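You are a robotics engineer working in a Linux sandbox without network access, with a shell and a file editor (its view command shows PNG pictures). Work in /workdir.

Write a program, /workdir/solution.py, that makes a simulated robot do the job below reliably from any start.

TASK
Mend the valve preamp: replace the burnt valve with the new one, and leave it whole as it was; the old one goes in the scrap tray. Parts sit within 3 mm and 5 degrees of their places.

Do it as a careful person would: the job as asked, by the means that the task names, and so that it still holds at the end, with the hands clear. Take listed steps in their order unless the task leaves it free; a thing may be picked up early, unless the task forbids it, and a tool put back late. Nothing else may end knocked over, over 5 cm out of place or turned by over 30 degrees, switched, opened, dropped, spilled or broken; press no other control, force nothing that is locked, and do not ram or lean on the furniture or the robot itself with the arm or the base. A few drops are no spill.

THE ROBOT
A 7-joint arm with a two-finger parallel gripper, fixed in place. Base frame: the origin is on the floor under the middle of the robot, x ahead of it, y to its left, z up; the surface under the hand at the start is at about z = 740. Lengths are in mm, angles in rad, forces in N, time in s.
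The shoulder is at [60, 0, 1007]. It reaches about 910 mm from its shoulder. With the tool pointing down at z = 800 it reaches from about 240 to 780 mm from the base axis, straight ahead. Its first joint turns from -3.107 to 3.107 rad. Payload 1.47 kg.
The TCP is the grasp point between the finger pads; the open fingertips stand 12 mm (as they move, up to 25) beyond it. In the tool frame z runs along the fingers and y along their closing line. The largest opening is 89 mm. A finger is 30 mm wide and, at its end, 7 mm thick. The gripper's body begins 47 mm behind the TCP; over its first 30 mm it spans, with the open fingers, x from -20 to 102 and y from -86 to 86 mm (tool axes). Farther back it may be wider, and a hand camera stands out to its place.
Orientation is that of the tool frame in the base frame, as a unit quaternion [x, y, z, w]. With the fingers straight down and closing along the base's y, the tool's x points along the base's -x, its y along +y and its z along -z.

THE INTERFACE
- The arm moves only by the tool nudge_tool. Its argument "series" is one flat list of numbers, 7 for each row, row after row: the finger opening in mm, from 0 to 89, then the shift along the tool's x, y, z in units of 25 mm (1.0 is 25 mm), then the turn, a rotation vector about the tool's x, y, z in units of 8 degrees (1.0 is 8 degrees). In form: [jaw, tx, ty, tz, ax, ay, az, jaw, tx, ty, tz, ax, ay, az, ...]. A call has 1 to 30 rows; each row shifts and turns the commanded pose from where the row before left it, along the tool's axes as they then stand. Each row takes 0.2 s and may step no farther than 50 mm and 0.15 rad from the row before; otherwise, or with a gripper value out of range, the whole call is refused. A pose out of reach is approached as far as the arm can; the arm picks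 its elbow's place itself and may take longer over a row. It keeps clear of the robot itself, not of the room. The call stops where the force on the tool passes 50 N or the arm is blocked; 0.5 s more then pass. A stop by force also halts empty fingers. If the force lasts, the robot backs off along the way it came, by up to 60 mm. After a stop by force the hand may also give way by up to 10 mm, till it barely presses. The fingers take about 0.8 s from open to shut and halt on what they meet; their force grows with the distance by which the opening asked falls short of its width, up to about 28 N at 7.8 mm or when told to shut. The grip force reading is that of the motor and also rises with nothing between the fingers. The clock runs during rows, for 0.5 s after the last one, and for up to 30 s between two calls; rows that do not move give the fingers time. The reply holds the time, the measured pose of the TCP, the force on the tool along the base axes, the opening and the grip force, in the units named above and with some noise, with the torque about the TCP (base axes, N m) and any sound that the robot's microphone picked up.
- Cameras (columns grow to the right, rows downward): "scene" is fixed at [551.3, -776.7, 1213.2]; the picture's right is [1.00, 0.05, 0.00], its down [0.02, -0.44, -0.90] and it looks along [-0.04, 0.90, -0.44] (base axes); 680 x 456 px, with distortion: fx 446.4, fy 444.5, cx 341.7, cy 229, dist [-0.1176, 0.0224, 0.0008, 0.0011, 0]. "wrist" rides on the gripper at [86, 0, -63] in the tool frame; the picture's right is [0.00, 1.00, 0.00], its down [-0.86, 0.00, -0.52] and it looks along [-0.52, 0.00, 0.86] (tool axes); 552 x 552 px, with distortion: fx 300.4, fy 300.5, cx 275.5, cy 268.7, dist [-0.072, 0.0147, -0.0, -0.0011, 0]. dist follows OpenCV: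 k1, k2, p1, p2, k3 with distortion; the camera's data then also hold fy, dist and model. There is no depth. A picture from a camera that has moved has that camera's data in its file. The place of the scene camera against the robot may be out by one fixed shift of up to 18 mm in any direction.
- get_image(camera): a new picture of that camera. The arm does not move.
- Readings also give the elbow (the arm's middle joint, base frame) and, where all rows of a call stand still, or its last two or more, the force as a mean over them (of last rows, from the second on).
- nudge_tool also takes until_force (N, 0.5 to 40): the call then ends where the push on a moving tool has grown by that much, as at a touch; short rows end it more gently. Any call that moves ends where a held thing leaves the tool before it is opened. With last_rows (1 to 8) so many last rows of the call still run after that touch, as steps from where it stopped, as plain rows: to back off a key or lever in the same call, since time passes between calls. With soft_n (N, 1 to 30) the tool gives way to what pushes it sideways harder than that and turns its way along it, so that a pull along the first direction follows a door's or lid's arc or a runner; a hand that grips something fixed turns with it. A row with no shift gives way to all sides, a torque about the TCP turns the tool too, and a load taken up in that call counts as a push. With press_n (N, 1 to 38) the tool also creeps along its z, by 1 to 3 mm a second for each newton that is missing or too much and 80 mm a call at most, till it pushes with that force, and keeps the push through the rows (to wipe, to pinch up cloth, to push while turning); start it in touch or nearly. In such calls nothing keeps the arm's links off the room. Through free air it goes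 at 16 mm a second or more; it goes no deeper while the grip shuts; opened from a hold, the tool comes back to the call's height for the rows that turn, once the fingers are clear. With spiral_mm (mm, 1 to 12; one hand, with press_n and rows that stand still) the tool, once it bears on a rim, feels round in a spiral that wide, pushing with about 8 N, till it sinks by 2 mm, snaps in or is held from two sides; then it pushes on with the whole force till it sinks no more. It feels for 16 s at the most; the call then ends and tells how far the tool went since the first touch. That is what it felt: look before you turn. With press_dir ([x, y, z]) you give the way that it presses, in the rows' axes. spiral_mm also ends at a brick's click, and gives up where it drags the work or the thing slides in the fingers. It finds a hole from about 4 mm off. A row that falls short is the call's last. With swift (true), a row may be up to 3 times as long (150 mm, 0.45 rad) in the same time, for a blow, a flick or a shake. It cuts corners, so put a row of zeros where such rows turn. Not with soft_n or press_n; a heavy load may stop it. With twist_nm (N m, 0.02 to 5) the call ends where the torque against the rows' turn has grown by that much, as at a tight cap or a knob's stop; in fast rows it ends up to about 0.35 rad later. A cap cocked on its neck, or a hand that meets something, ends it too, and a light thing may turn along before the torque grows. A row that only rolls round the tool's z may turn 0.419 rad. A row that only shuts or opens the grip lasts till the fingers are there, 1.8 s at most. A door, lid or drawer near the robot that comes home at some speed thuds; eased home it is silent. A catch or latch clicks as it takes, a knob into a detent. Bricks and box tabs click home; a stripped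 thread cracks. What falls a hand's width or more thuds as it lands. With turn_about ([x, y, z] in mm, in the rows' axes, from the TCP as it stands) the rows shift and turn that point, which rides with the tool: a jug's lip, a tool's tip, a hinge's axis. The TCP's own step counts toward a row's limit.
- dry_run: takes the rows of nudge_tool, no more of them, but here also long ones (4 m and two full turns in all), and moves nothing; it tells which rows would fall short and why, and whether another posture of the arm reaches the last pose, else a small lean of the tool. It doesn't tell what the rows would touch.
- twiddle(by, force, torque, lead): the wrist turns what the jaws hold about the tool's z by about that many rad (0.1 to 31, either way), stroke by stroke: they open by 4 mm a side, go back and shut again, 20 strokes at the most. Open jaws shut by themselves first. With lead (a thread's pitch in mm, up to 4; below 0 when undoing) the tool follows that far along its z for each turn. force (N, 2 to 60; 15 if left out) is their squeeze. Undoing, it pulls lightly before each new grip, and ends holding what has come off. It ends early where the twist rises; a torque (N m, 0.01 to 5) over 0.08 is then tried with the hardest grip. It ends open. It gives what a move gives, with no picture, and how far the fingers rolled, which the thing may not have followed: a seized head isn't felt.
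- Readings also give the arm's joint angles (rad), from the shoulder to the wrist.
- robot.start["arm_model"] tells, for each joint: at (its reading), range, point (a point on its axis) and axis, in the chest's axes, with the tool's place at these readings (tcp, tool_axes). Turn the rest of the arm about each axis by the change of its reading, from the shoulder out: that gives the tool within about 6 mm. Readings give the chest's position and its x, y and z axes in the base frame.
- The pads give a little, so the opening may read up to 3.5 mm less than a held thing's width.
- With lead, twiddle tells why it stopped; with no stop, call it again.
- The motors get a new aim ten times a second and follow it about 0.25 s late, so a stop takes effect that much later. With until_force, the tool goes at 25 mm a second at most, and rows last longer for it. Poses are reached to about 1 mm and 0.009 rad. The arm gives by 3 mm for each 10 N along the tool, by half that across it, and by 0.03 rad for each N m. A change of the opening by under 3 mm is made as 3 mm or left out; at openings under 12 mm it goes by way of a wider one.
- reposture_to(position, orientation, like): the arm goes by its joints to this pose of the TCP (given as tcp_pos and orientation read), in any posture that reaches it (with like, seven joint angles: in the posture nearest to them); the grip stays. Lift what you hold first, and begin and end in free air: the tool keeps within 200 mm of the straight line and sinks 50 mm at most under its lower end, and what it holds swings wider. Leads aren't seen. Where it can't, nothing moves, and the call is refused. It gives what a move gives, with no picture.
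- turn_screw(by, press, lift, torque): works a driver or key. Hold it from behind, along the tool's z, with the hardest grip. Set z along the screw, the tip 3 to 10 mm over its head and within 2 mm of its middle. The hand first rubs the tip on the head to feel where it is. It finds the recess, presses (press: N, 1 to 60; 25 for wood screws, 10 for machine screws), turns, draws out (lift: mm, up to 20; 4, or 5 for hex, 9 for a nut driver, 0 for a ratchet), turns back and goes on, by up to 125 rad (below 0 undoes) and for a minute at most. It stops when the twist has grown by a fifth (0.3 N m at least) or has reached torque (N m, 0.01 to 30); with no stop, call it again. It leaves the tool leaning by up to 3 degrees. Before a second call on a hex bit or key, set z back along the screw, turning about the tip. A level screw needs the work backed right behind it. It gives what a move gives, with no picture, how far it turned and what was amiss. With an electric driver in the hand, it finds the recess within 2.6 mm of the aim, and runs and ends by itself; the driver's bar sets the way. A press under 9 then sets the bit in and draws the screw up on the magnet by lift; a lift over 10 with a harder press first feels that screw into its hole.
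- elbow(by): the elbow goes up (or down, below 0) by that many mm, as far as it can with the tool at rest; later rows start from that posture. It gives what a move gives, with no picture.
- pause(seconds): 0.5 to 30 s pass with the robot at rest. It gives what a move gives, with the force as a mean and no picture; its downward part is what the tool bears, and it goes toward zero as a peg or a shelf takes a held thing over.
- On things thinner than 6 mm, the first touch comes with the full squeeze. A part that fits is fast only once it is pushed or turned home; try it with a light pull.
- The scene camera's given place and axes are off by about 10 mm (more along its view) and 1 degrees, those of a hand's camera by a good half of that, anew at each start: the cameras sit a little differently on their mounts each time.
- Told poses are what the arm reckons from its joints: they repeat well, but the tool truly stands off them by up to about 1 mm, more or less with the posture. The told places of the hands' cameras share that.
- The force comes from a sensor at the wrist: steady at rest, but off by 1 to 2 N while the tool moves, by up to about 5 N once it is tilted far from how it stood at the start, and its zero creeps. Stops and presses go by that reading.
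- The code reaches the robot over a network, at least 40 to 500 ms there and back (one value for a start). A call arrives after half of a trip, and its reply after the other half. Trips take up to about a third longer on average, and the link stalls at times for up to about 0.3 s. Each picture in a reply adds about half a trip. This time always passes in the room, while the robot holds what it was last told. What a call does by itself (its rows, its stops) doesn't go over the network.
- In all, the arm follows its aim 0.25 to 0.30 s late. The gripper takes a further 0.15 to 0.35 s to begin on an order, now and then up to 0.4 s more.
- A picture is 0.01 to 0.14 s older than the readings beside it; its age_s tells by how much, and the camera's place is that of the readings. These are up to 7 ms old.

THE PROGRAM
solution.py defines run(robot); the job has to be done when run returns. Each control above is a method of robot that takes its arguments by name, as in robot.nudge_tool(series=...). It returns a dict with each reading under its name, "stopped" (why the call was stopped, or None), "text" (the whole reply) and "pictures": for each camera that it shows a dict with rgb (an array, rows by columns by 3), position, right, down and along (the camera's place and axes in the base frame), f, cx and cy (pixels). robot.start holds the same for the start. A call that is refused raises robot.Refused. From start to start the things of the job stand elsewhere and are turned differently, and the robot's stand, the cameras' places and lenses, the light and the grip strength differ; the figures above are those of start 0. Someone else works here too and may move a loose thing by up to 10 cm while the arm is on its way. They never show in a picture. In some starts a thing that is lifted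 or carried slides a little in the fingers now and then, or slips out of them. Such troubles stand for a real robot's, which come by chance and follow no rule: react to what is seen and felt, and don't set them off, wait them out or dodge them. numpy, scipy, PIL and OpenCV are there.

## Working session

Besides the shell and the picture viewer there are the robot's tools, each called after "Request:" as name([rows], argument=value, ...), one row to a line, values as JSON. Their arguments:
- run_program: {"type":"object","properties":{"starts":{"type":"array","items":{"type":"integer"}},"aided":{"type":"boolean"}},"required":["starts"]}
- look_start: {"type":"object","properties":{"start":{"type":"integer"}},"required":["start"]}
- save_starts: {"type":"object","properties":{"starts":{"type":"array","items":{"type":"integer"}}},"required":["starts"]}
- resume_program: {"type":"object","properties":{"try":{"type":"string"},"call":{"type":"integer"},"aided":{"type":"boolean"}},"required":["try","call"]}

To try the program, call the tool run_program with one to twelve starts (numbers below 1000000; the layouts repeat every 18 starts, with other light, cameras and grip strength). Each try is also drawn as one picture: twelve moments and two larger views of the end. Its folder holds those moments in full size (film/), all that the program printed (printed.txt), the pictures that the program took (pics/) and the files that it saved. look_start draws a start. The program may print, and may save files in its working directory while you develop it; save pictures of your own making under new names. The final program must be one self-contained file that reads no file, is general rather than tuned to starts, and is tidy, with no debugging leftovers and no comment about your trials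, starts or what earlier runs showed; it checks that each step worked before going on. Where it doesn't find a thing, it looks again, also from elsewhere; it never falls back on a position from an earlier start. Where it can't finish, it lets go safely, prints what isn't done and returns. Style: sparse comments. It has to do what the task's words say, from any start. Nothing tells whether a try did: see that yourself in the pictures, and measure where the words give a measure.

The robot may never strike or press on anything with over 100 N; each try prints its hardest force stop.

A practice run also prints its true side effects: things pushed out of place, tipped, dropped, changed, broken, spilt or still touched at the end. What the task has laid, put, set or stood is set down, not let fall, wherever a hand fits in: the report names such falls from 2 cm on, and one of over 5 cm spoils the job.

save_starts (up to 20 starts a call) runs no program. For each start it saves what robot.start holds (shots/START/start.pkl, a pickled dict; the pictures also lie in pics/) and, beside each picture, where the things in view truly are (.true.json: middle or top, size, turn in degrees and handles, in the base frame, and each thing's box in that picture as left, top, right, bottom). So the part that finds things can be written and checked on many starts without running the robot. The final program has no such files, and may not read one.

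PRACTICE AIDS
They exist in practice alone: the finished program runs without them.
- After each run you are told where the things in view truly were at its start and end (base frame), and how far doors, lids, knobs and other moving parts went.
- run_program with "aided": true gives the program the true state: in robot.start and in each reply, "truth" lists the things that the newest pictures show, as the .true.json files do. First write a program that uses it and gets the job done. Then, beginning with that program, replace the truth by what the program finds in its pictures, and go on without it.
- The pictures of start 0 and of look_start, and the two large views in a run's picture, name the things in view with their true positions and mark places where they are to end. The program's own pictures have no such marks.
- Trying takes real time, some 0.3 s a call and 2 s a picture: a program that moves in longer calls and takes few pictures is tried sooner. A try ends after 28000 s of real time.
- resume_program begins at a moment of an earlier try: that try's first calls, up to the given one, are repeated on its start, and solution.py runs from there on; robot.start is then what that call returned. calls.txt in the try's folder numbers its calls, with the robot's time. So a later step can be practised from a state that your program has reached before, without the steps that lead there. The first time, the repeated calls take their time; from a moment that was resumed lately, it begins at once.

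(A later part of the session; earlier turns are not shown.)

```bash
cd /workdir; ls; ls dev runs; cat dev/p0_head.py dev/p1_kin.py dev/p2_geo.py
```

```text
dev
m.png
m2.png
m_scene0.png
m_scene1.png
m_wrist0.png
m_wrist1.png
pics
runs
shots
solution.py
start0
dev:
base0.py
core.py
handpic.py
mont.py
p0_head.py
p1_kin.py
p2_geo.py
p3_view.py
p5_arm.py
survey_run.py

runs:
002_start0
003_start0
004_start0
005_start0
006_start0
007_start0
008_start0
009_start0
010_start0
011_start0
011_start1
012_start2
012_start3
012_start4
012_start5
012_start6
012_start7
012_start8
012_start9
013_start10
013_start11
013_start12
013_start13
013_start14
013_start15
013_start16
013_start17
"""Replace the burnt valve of the preamp. Lengths in mm, angles in rad, base frame."""
import cv2
import numpy as np
from scipy import ndimage
from scipy.spatial.transform import Rotation

TABLE = 740.0
UP = np.array([0.0, 0.0, 1.0])
DOWN = np.diag([-1.0, 1.0, -1.0])
rad = np.radians


class Trouble(Exception):
    """A step did not work out."""


def unit(v):
    v = np.asarray(v, float)
    return v / np.linalg.norm(v, axis=-1, keepdims=True)


def turn(vector):
    return Rotation.from_rotvec(vector).as_matrix()


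def turn_of(matrix):
    return Rotation.from_matrix(matrix).as_rotvec()


def rx(angle):
    return turn([angle, 0, 0])


def ry(angle):
    return turn([0, angle, 0])


def rz(angle):
    return turn([0, 0, angle])


def wrap(angle, period=2 * np.pi):
    return (angle + period / 2) % period - period / 2


def heading(v):
    return np.arctan2(v[1], v[0])


def pose(position=(0, 0, 0), rotation=None):
    T = np.eye(4)
    T[:3, 3] = position
    if rotation is not None:
        T[:3, :3] = rotation
    return T


def inverse(T):
    return pose(-T[:3, :3].T @ T[:3, 3], T[:3, :3].T)


def carry(T, points):
    return np.asarray(points, float) @ T[:3, :3].T + T[:3, 3]


def shifted(T, by):
    return pose(T[:3, 3] + by, T[:3, :3])


def apart(A, B):
    return np.linalg.norm(A[:3, 3] - B[:3, 3])


# ---------------------------------------------------------------- kinematics

class Kinematics:
    def __init__(self, start):
        model = start["arm_model"]
        chest = pose(start["chest position"], np.array(start["chest axes"]).T)
        self.at = np.array(model["at"])
        self.low, self.high = np.array(model["range"]).T
        self.points = carry(chest, model["point"])
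        self.axes = unit(np.array(model["axis"]) @ chest[:3, :3].T)
        self.tool = chest @ pose(model["tcp"], turn(turn_of(np.array(model["tool_axes"]).T)))
        self.shoulder = self.points[1]

    def forward(self, q):
        """Tool poses, joint points and joint axes for rows of joint angles."""
        n = len(q)
        R, t = np.tile(np.eye(3), (n, 1, 1)), np.zeros((n, 3))
        points, axes = np.empty((n, 7, 3)), np.empty((n, 7, 3))
        for j in range(7):
            points[:, j], axes[:, j] = R @ self.points[j] + t, R @ self.axes[j]
            R = R @ turn(np.outer(q[:, j] - self.at[j], self.axes[j]))
            t = points[:, j] - R @ self.points[j]
        T = np.tile(np.eye(4), (n, 1, 1))
        T[:, :3, :3], T[:, :3, 3] = R, t
        return T @ self.tool, points, axes

    def solve(self, targets, seeds=None):
        """Elbow-up postures for tool poses, and how awkward each is (inf: out of reach)."""
        targets = np.asarray(targets)
        n = len(targets)
        if seeds is None:
            wrist = targets[:, :3, 3] - 240 * targets[:, :3, 2] - self.shoulder
            q = np.tile([0.0, 0.1, 0.0, 1.7, 0.0, 1.3, 0.0], (n, 1))
            q[:, 0] = heading(wrist.T)
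        else:
            q = np.array(np.broadcast_to(seeds, (n, 7)))
        for i in range(30):
            T, points, axes = self.forward(q)
            error = np.hstack([(targets[:, :3, 3] - T[:, :3, 3]) / 300,
                               turn_of(targets[:, :3, :3] @ T[:, :3, :3].transpose(0, 2, 1))])
            if i == 0 and seeds is None:
                local = T[:, :3, :3].transpose(0, 2, 1) @ targets[:, :3, :3]
                q[:, 6] = np.arctan2(local[:, 1, 0] - local[:, 0, 1], local[:, 0, 0] + local[:, 1, 1])
                continue
            J = np.concatenate([np.cross(axes, T[:, None, :3, 3] - points) / 300, axes], 2)
            J[:, 2] = 0
            normal = J @ J.transpose(0, 2, 1) + np.eye(7) * 2e-3
            step = np.linalg.solve(normal, J @ error[..., None])[..., 0]
            q += step / np.maximum(1, np.abs(step).max(1, keepdims=True) / 0.5)
            q[:, :6] = np.clip(q[:, :6], self.low[:6], self.high[:6])
            q[:, 6] = wrap(q[:, 6])
        room = np.minimum(q - self.low, self.high - q).min(1)
        stretch = np.linalg.norm(points[:, 5] - self.shoulder, axis=1)
        cost = (np.maximum(0, 0.7 - room) * 3 + np.maximum(0, stretch - 640) / 40
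                + np.maximum(0, 0.6 - np.abs(q[:, 5])) * 3 + np.maximum(0, np.abs(q[:, 4]) - 1.0))
        cost[(np.linalg.norm(error, axis=1) > 4e-3) | (room < 0.15)] = np.inf
        return q, cost


# ---------------------------------------------------------------- shapes

class Solid:
    """A box, or a cylinder along z, in the frame of the thing that it belongs to."""

    def __init__(self, low, high, is_round=False):
        self.centre = (np.array(low, float) + high) / 2
        self.half = np.abs(np.array(high, float) - low) / 2
        self.is_round = is_round

    def distance(self, points):
        d = np.abs(points - self.centre)
        if self.is_round:
            d = np.stack([np.hypot(d[..., 0], d[..., 1]) - self.half[0], d[..., 2] - self.half[2]], -1)
        else:
            d = d - self.half
        return np.linalg.norm(np.maximum(d, 0), axis=-1) + np.minimum(d.max(-1), 0)

    def hides(self, eye, points, grow=0.0):
        """Which of the sight lines from the eye to the points run through the solid."""
        o, d, half = eye - self.centre, points - eye + 1e-9, self.half + grow
        a, b = (-half - o) / d, (half - o) / d
        enter, leave = np.minimum(a, b).max(1), np.maximum(a, b).min(1)
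        if self.is_round:
            dd, od = (d[:, :2] ** 2).sum(1), d[:, :2] @ o[:2]
            root = np.sqrt(np.maximum(od ** 2 - dd * (o[:2] @ o[:2] - half[0] ** 2), 0))
            enter, leave = np.maximum(enter, (-od - root) / dd), np.minimum(leave, (-od + root) / dd)
        return np.maximum(enter, 0) < np.minimum(leave, 1)

    def skin(self, spacing):
        """Points all over the surface."""
        lines = [np.linspace(-h, h, int(np.ceil(2 * h / spacing)) + 1) for h in self.half]
        if self.is_round:
            a = np.linspace(0, 2 * np.pi, max(8, int(6.3 * self.half[0] / spacing)), endpoint=False)
            ring = self.half[0] * np.c_[np.cos(a), np.sin(a), 0 * a]
            points = np.vstack([ring + z * UP for z in lines[2]] + [[self.half * UP, -self.half * UP]])
        else:
            points = np.stack(np.meshgrid(*lines), -1).reshape(-1, 3)
            points = points[(np.abs(points) > self.half - 1e-6).any(1)]
        return points + self.centre


def block(width, depth, z0, z1, x=0.0, y=0.0):
    return Solid([x - width / 2, y - depth / 2, z0], [x + width / 2, y + depth / 2, z1])


def drum(diameter, z0, z1, x=0.0, y=0.0):
    r = diameter / 2
    return Solid([x - r, y - r, z0], [x + r, y + r, z1], True)


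# Origins: the preamp's on the table under the socket, with its front toward -y; a valve's under
# the middle of its base, with the stripe toward -y; the leaflet's at its lower edge.
VALVE = [drum(20, -13.5, 0), drum(32, 0, 18), drum(29, 18, 65.5)]
SOLIDS = {
    "preamp": [block(240, 150, 0, 54, 50, 12), block(66, 66, 54, 104, 120, 40), drum(28, 54, 90, 120, -28),
               block(66, 66, 54, 60), drum(36, 60, 75)],
    "cage": [block(81, 81, 0, 101), drum(26, 101, 122)],
    "can": [drum(41, 0, 86)],
    "old valve": VALVE,
    "new valve": VALVE,
    "holder": [block(70, 70, 0, 22)],
    "tray": [block(140, 100, 0, 4), block(140, 4, 0, 25, 0, 48), block(140, 4, 0, 25, 0, -48),
             block(4, 100, 0, 25, 68), block(4, 100, 0, 25, -68)],
    "leaflet": [block(430, 200 - 20 * k, 45 * k, 45 * k + 45, 0, 100 + 10 * k) for k in range(6)],
}
SEAT = {"cage": 54.0, "can": 60.0, "old valve": 75.0, "new valve": 75.0}


def finger_length(opening):
    """How far the fingertips stand beyond the TCP."""
    return np.interp(opening, [0, 20, 30, 40, 50, 60, 70, 80, 89], [24.5, 24.8, 24.3, 23.3, 21.9, 20, 17.7, 14.9, 12])


def finger_solids(opening):
    tip, y = finger_length(opening), opening / 2
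    parts = [(15, 7, 15, 0), (15, 17, 42, 15), (15, 25, 62, 42), (9, 52, 105, 68)]
    return [Solid([-x, side * y, tip - far], [x, side * (y + thick), tip - near])
            for side in (-1, 1) for x, thick, far, near in parts]


PALM = [Solid([-26, -57, -100], [35, 57, -47]), Solid([-39, -57, -195], [40, 57, -100]),
        Solid([-60, -22, -140], [-30, 22, -90]), Solid([76, -18, -115], [114, 18, -60]),
        Solid([40, -8, -150], [80, 8, -100]), drum(84, -305, -195)]
PALM_POINTS = np.vstack([s.skin(26) for s in PALM])


def gap(points, things):
    """Distance of each point from the table and the things."""
    d = points[..., 2] - TABLE
    for name, T in things.items():
        local = carry(inverse(T), points)
        near = np.linalg.norm(local, axis=-1) < (480 if name in ("preamp", "leaflet") else 220)
        for solid in SOLIDS[name]:
            d[near] = np.minimum(d[near], solid.distance(local[near]))
    return d


def spread(poses, points):
    return points @ poses[:, :3, :3].transpose(0, 2, 1) + poses[:, None, :3, 3]


def without(things, *names):
    return {name: T for name, T in things.items() if name not in names}
```

```bash
cd /workdir; cat dev/p3_view.py dev/p5_arm.py dev/survey_run.py dev/mont.py
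```

```text
# ---------------------------------------------------------------- pictures

def nudged(T, step):
    """T after a shift and a turn along its own axes."""
    return T @ pose(step[:3], turn(step[3:]))


class View:
    """One picture with its camera. The mount is the correction of the camera's told place."""

    def __init__(self, picture, tool=None, opening=89.0):
        self.rgb = np.asarray(picture["rgb"], np.float32)
        axes = np.array([picture["right"], picture["down"], picture["along"]]).T
        self.told = pose(picture["position"], turn(turn_of(axes)))
        self.mount = np.zeros(6)
        self.focal = np.array([picture["f"], picture.get("fy", picture["f"])])
        self.middle = np.array([picture["cx"], picture["cy"]])
        self.dist = np.array(picture.get("dist", np.zeros(5)), float)
        self.tool, self.opening = tool, opening
        self.size = np.array(self.rgb.shape[1::-1])
        self.log = np.log(cv2.GaussianBlur(self.rgb, (0, 0), 0.8) + 8)

    @property
    def camera(self):
        return nudged(self.told, self.mount)

    @property
    def eye(self):
        return self.camera[:3, 3]

    def pixels(self, points, camera=None):
        p = carry(inverse(self.camera if camera is None else camera), points)
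        depth = np.maximum(p[..., 2], 1e-3)
        x, y = np.clip(p[..., 0] / depth, -1.6, 1.6), np.clip(p[..., 1] / depth, -1.6, 1.6)
        k1, k2, p1, p2, k3 = self.dist
        r2 = x * x + y * y
        k = 1 + r2 * (k1 + r2 * (k2 + r2 * k3))
        bent = np.stack([x * k + 2 * p1 * x * y + p2 * (r2 + 2 * x * x),
                         y * k + p1 * (r2 + 2 * y * y) + 2 * p2 * x * y], -1)
        return bent * self.focal + self.middle

    def sample(self, image, pixels):
        flat = pixels.reshape(-1, 2).astype(np.float32)
        padded = np.zeros((-(-len(flat) // 1024) * 1024, 2), np.float32)
        padded[:len(flat)] = flat
        values = cv2.remap(image, padded.reshape(-1, 1024, 2), None, cv2.INTER_LINEAR, borderMode=cv2.BORDER_REPLICATE)
        return values.reshape((-1,) + image.shape[2:])[:len(flat)].reshape(pixels.shape[:-1] + image.shape[2:])

    def shows(self, points, things, margin=2.0):
        """Which points lie in the picture, hidden neither by the hand nor by the things."""
        uv = self.pixels(points)
        seen = ((uv > 3) & (uv < self.size - 4)).all(1)
        groups = [(T, SOLIDS[name], margin) for name, T in things.items()]
        if self.tool is not None:
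            groups.append((self.tool, finger_solids(self.opening) + PALM[:1], margin))
        for T, solids, grow in groups:
            back = inverse(T)
            eye, local = carry(back, self.eye), carry(back, points[seen])
            hidden = np.zeros(len(local), bool)
            for solid in solids:
                hidden |= solid.hides(eye, local, grow)
            seen[seen] = ~hidden
        return seen


# ---------------------------------------------------------------- the arm

class Arm:
    def __init__(self, robot):
        self.robot = robot
        self.kin = Kinematics(robot.start)
        self.things = {}
        self.held = None
        self.in_hand = None
        self.mount = np.zeros(6)
        self.note(robot.start)
        self.aim = self.tool.copy()
        self.jaw = 89.0
        picture = robot.start["pictures"]["wrist"]
        self.lens = inverse(self.tool) @ View(picture).told

    def note(self, reply):
        self.reply = reply
        self.tool = pose(reply["tcp_pos"], Rotation.from_quat(reply["orientation"]).as_matrix())
        self.joints = np.array(reply["joint angles"])
        self.width = reply["width"]
        self.force = np.array(reply["force"])
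        self.heard = str(reply.get("heard") or "")
        if reply["stopped"]:
            self.aim = self.tool.copy()
        return reply["stopped"]

    def picture(self, camera="wrist"):
        picture = self.robot.get_image(camera=camera)["pictures"][camera]
        if camera != "wrist":
            return View(picture)
        view = View(picture, self.tool, self.width)
        view.mount = self.mount
        return view

    def line(self, goal, step=35.0, **options):
        """Move straight to a pose. Returns why it stopped, if it did."""
        shift, spin = goal[:3, 3] - self.aim[:3, 3], turn_of(self.aim[:3, :3].T @ goal[:3, :3])
        n = int(max(1, np.ceil(np.linalg.norm(shift) / step), np.ceil(np.linalg.norm(spin) / 0.1)))
        rows = [[self.jaw, *((self.aim[:3, :3] @ turn(spin * i / n)).T @ shift / n / 25), *(spin / n / rad(8))]
                for i in range(n)]
        self.aim = goal.copy()
        for i in range(0, n, 30):
            stopped = self.note(self.robot.nudge_tool(series=np.ravel(rows[i:i + 30]).tolist(), **options))
            if stopped:
                return stopped
        return None

    def settle(self, goal, within=0.4):
        """Move to a pose in free air and take out the arm's own error."""
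        self.line(goal, 20)
        for _ in range(4):
            if apart(self.tool, goal) < within:
                break
            self.line(pose(self.aim[:3, 3] + 0.8 * (goal[:3, 3] - self.tool[:3, 3]), goal[:3, :3]))

    def grip(self, opening):
        self.jaw = float(opening)
        self.note(self.robot.nudge_tool(series=[self.jaw, 0, 0, 0, 0, 0, 0]))

    def clearance(self, q, opening, things, load=None):
        """Least gap of the fingers, and of the rest of the arm with its load, at each posture."""
        T, joints, _ = self.kin.forward(np.asarray(q))
        fingers = np.vstack([s.skin(15) for s in finger_solids(opening)])
        body = PALM_POINTS if load is None else np.vstack([PALM_POINTS, load])
        along = np.linspace(0, 1, 7)[:, None]
        links = np.concatenate([joints[:, a, None] * (1 - along) + joints[:, b, None] * along
                                for a, b in ((1, 3), (3, 5))], 1)
        rest = np.minimum(gap(spread(T, body), things).min(1), gap(links, things).min(1) - 75)
        return gap(spread(T, fingers), things).min(1), rest

    def load(self):
        if self.held:
            return carry(self.in_hand, np.vstack([s.skin(18) for s in SOLIDS[self.held]]))
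        return None

    def route(self, goal, q):
        """Heights by which to rise before and to come down after the sweep of the joints."""
        opening = max(self.width, self.jaw)
        ends = self.clearance([self.joints, q], opening, self.things, self.load())
        need = np.minimum(np.minimum(*ends) - 3, 30)
        rises = [0, 40, 80, 130, 190, 260]
        starts = [shifted(self.aim, h * UP) for h in rises]
        goals = [shifted(goal, h * UP) for h in rises]
        qa, ca = self.kin.solve(starts, self.joints)
        qb, cb = self.kin.solve(goals, q)
        qa[0], ca[0] = self.joints, 0
        s = np.linspace(0, 1, 25)[:, None]
        wanted = np.interp(s[:, 0], [0, 0.25, 0.75, 1], [need[0], 30, 30, need[1]])
        if apart(self.aim, goal) < 100:
            wanted = np.minimum(wanted, need.max())
        best = None
        for i, j in sorted(np.ndindex(6, 6), key=sum):
            if np.isfinite(ca[i] + cb[j]):
                gaps = np.minimum(*self.clearance(qa[i] * (1 - s) + qb[j] * s, opening, self.things, self.load()))
                spare = (gaps - wanted).min()
                if spare >= 0:
                    return starts[i], goals[j], qb[j]
                if gaps.min() > min(8, need.min()) and (best is None or spare > best[0]):
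                    best = spare, starts[i], goals[j], qb[j]
        if best is None:
            raise Trouble("no free way for the arm")
        return best[1:]

    def travel(self, goal, q=None):
        if q is None:
            (q,), (cost,) = self.kin.solve([goal])
            if not np.isfinite(cost):
                raise Trouble("a place is out of reach")
        start, end, q_end = self.route(goal, q)
        if apart(start, self.aim) > 1:
            self.expect(self.line(start))
        q_start = self.joints.copy()
        legs = int(np.ceil(np.abs(q_end - q_start)[:6].max() / 1.1 + 1e-6))
        for k in range(1, legs + 1):
            like = q_start + (q_end - q_start) * k / legs
            self.sweep(end if k == legs else self.kin.forward(like[None])[0][0], like)
        if apart(end, goal) > 1:
            self.expect(self.line(goal))

    def sweep(self, goal, like):
        try:
            reply = self.robot.reposture_to(position=goal[:3, 3].tolist(), like=like.tolist(),
                                            orientation=Rotation.from_matrix(goal[:3, :3]).as_quat().tolist())
        except self.robot.Refused:
            for T in self.kin.forward(np.linspace(self.joints, like, 5)[1:-1])[0]:
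                self.expect(self.line(T))
            self.expect(self.line(goal))
        else:
            self.aim = goal.copy()
            self.expect(self.note(reply))

    def expect(self, stopped):
        if stopped:
            raise Trouble("the arm was stopped: " + stopped)

    def viewpoint(self, target, azimuth, pitch, distance):
        """Tool pose for the camera to look at a point along an azimuth, pitched under the horizon."""
        along = self.lens[:3, 2]
        R = rz(azimuth) @ ry(pitch - np.arctan2(along[2], -along[0])) @ DOWN
        return pose(target - distance * R @ along - R @ self.lens[:3, 3], R)

    def look(self, target, distance, pitches=(90, 75, 60), azimuth=None, sector=np.pi, things=None):
        """Take the handiest free view of a point, from within a sector of azimuths if given."""
        target = np.asarray(target, float)
        azimuths = (azimuth or 0.0) + np.linspace(-sector, sector, 2 * int(sector / 0.27) + 3)
        options = [(a, k, extra) for a in azimuths for k in range(len(pitches)) for extra in (0, 50, 110)]
        poses = np.array([self.viewpoint(target, a, rad(pitches[k]), distance + extra) for a, k, extra in options])
        q, cost = self.kin.solve(poses)
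        cost += [0.5 * k + extra / 40 for _, k, extra in options] + 0.15 * np.abs(q - self.joints).max(1)
        blockers = self.things if things is None else things
        around = target + np.array([[0, 0, 0], [30, 0, 0], [-30, 0, 0], [0, 30, 0], [0, -30, 0]])
        best = None
        for i in np.argsort(cost):
            if not np.isfinite(cost[i]) or (best and cost[i] > best[0]):
                break
            if np.min(self.clearance(q[i:i + 1], max(self.width, self.jaw), self.things, self.load())) < 25:
                continue
            eye = (poses[i] @ self.lens)[:3, 3]
            hidden = np.zeros(len(around), bool)
            for name, T in blockers.items():
                for solid in SOLIDS[name]:
                    hidden |= solid.hides(carry(inverse(T), eye), carry(inverse(T), around))
            if best is None or cost[i] + 2 * hidden.sum() < best[0]:
                best = cost[i] + 2 * hidden.sum(), i
        if best is None:
            raise Trouble("no free place to look from")
        self.travel(poses[best[1]], q[best[1]])
        return self.picture()


import pickle
def run(robot):
    a=Arm(robot); log=[]; truth={}
    g=robot.get_image
    class Rb:
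        def __getattr__(s,k): return getattr(robot,k)
        def get_image(s,camera):
            o=g(camera=camera); log.append(dict(pic=o['pictures'][camera],tool=a.tool,width=a.width,truth=o.get('truth'),t=a.reply['time']))
            for t in o.get('truth') or []:
                if 'centre' in t or t['name'] not in truth: truth[t['name']]=t
            return o
    a.robot=Rb()
    for t in robot.start['truth']: truth[t['name']]=t
    c=np.array(truth['guard cage']['centre']); P=pose([*c[:2],740],rz(rad(truth['guard cage']['yaw'])))
    a.things={'preamp':P,'cage':shifted(P,54*UP)}
    m=carry(P,[50,12,0]); az=heading(m-a.kin.shoulder)
    for d in (0.38,-0.38):
        a.look([60+530*np.cos(az+d),530*np.sin(az+d),740],470,pitches=(90,),azimuth=az+d+np.pi,sector=0.3)
    az=heading(c-a.kin.shoulder)
    for d in (-2.1,0,2.1):
        a.travel(pose([*c[:2],975],rz(az+np.pi+d)@DOWN)); a.picture()
    if 'preamp leaflet' in truth:
        t=truth['preamp leaflet']; a.things['leaflet']=pose([*t['centre'][:2],740],rz(rad(t['yaw'])))@pose([0,-t['size'][1]/2,0])
    for n,d in (('new valve',200),('valve holder',220),('scrap tray',260)):
        if n in truth:
            t=truth[n]; a.look(t.get('centre') or t['top'],d)
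            if n=='new valve':
                t=truth[n]; a.look(t['centre'],170,pitches=(60,))
    pickle.dump(dict(log=log,start=robot.start),open('log.pkl','wb'))
    print(truth.get('preamp leaflet'),truth.get('valve holder'))
import sys,cv2,numpy as np
out=sys.argv[1]; cols=int(sys.argv[2]); sc=float(sys.argv[3]); fs=sys.argv[4:]
ims=[]
for f in fs:
    rot=f.endswith('@'); f=f.rstrip('@')
    im=cv2.imread(f)
    if rot: im=im[::-1,::-1].copy()
    im=cv2.resize(im,None,fx=sc,fy=sc,interpolation=cv2.INTER_CUBIC if sc>1 else cv2.INTER_AREA)
    cv2.putText(im,'/'.join(f.split('/')[-2:])[-40:],(4,14),0,0.45,(0,255,255),1); ims.append(im)
h=max(i.shape[0] for i in ims); w=max(i.shape[1] for i in ims)
ims=[cv2.copyMakeBorder(i,0,h-i.shape[0],0,w-i.shape[1],0) for i in ims]
while len(ims)%cols: ims.append(np.zeros_like(ims[0]))
cv2.imwrite(out,np.vstack([np.hstack(ims[i:i+cols]) for i in range(0,len(ims),cols)]))
```

```bash
cd /workdir; ls runs/011_start0 runs/011_start0/pics; cat runs/011_start0/printed.txt; cat shots/0/pics/000_scene.true.json | head -c 3000; python3 dev/mont.py m.png 3 1 runs/011_start0/pics/*wrist.png
```

```text
runs/011_start0:
calls.txt
film
film.png
log.pkl
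pics
printed.txt
solution.py

runs/011_start0/pics:
000_scene.json
000_scene.png
000_wrist.json
000_wrist.png
002_wrist.json
002_wrist.png
005_wrist.json
005_wrist.png
007_wrist.json
007_wrist.png
010_wrist.json
010_wrist.png
012_wrist.json
012_wrist.png
016_wrist.json
016_wrist.png
018_wrist.json
018_wrist.png
020_wrist.json
020_wrist.png
023_wrist.json
023_wrist.png
{'name': 'preamp leaflet', 'centre': [867.0, 27.0, 873.0], 'size': [420.0, 193.0, 265.0], 'yaw': -71.0, 'tilt': 0, 'foot_top_z': [740.0, 1005.0]} {'name': 'valve holder', 'centre': [590.0, 220.0, 751.0], 'size': [70.0, 70.0, 22.0], 'yaw': -90.0, 'tilt': 0, 'foot_top_z': [740.0, 762.0]}
{"time_s": 0.0, "things": [{"name": "valve preamp", "centre": [442.0, -6.0, 792.0], "size": [240.0, 150.0, 104.0], "yaw": -105.0, "tilt": 0, "foot_top_z": [740.0, 844.0], "box": [234, 214, 353, 304]}, {"name": "new valve", "centre": [485.0, 259.0, 755.0], "size": [32.0, 32.0, 79.0], "yaw": -69.0, "tilt": 92, "foot_top_z": [736.0, 775.0], "box": [315, 197, 344, 215]}, {"name": "shield can", "centre": [444.0, 45.0, 843.0], "size": [41.0, 41.0, 86.0], "yaw": -105.0, "tilt": 0, "foot_top_z": [800.0, 886.0], "box": [291, 192, 313, 232]}, {"name": "guard cage", "centre": [444.0, 45.0, 855.0], "size": [81.0, 81.0, 122.0], "yaw": -105.0, "tilt": 0, "foot_top_z": [794.0, 916.0], "box": [273, 171, 328, 236]}, {"name": "scrap tray", "top": [601.0, -271.0, 744.0], "size": [132.0, 92.0], "yaw": -67.0}, {"name": "valve holder", "centre": [590.0, 220.0, 751.0], "size": [70.0, 70.0, 22.0], "yaw": -90.0, "tilt": 0, "foot_top_z": [740.0, 762.0], "box": [357, 205, 388, 225]}]}
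```

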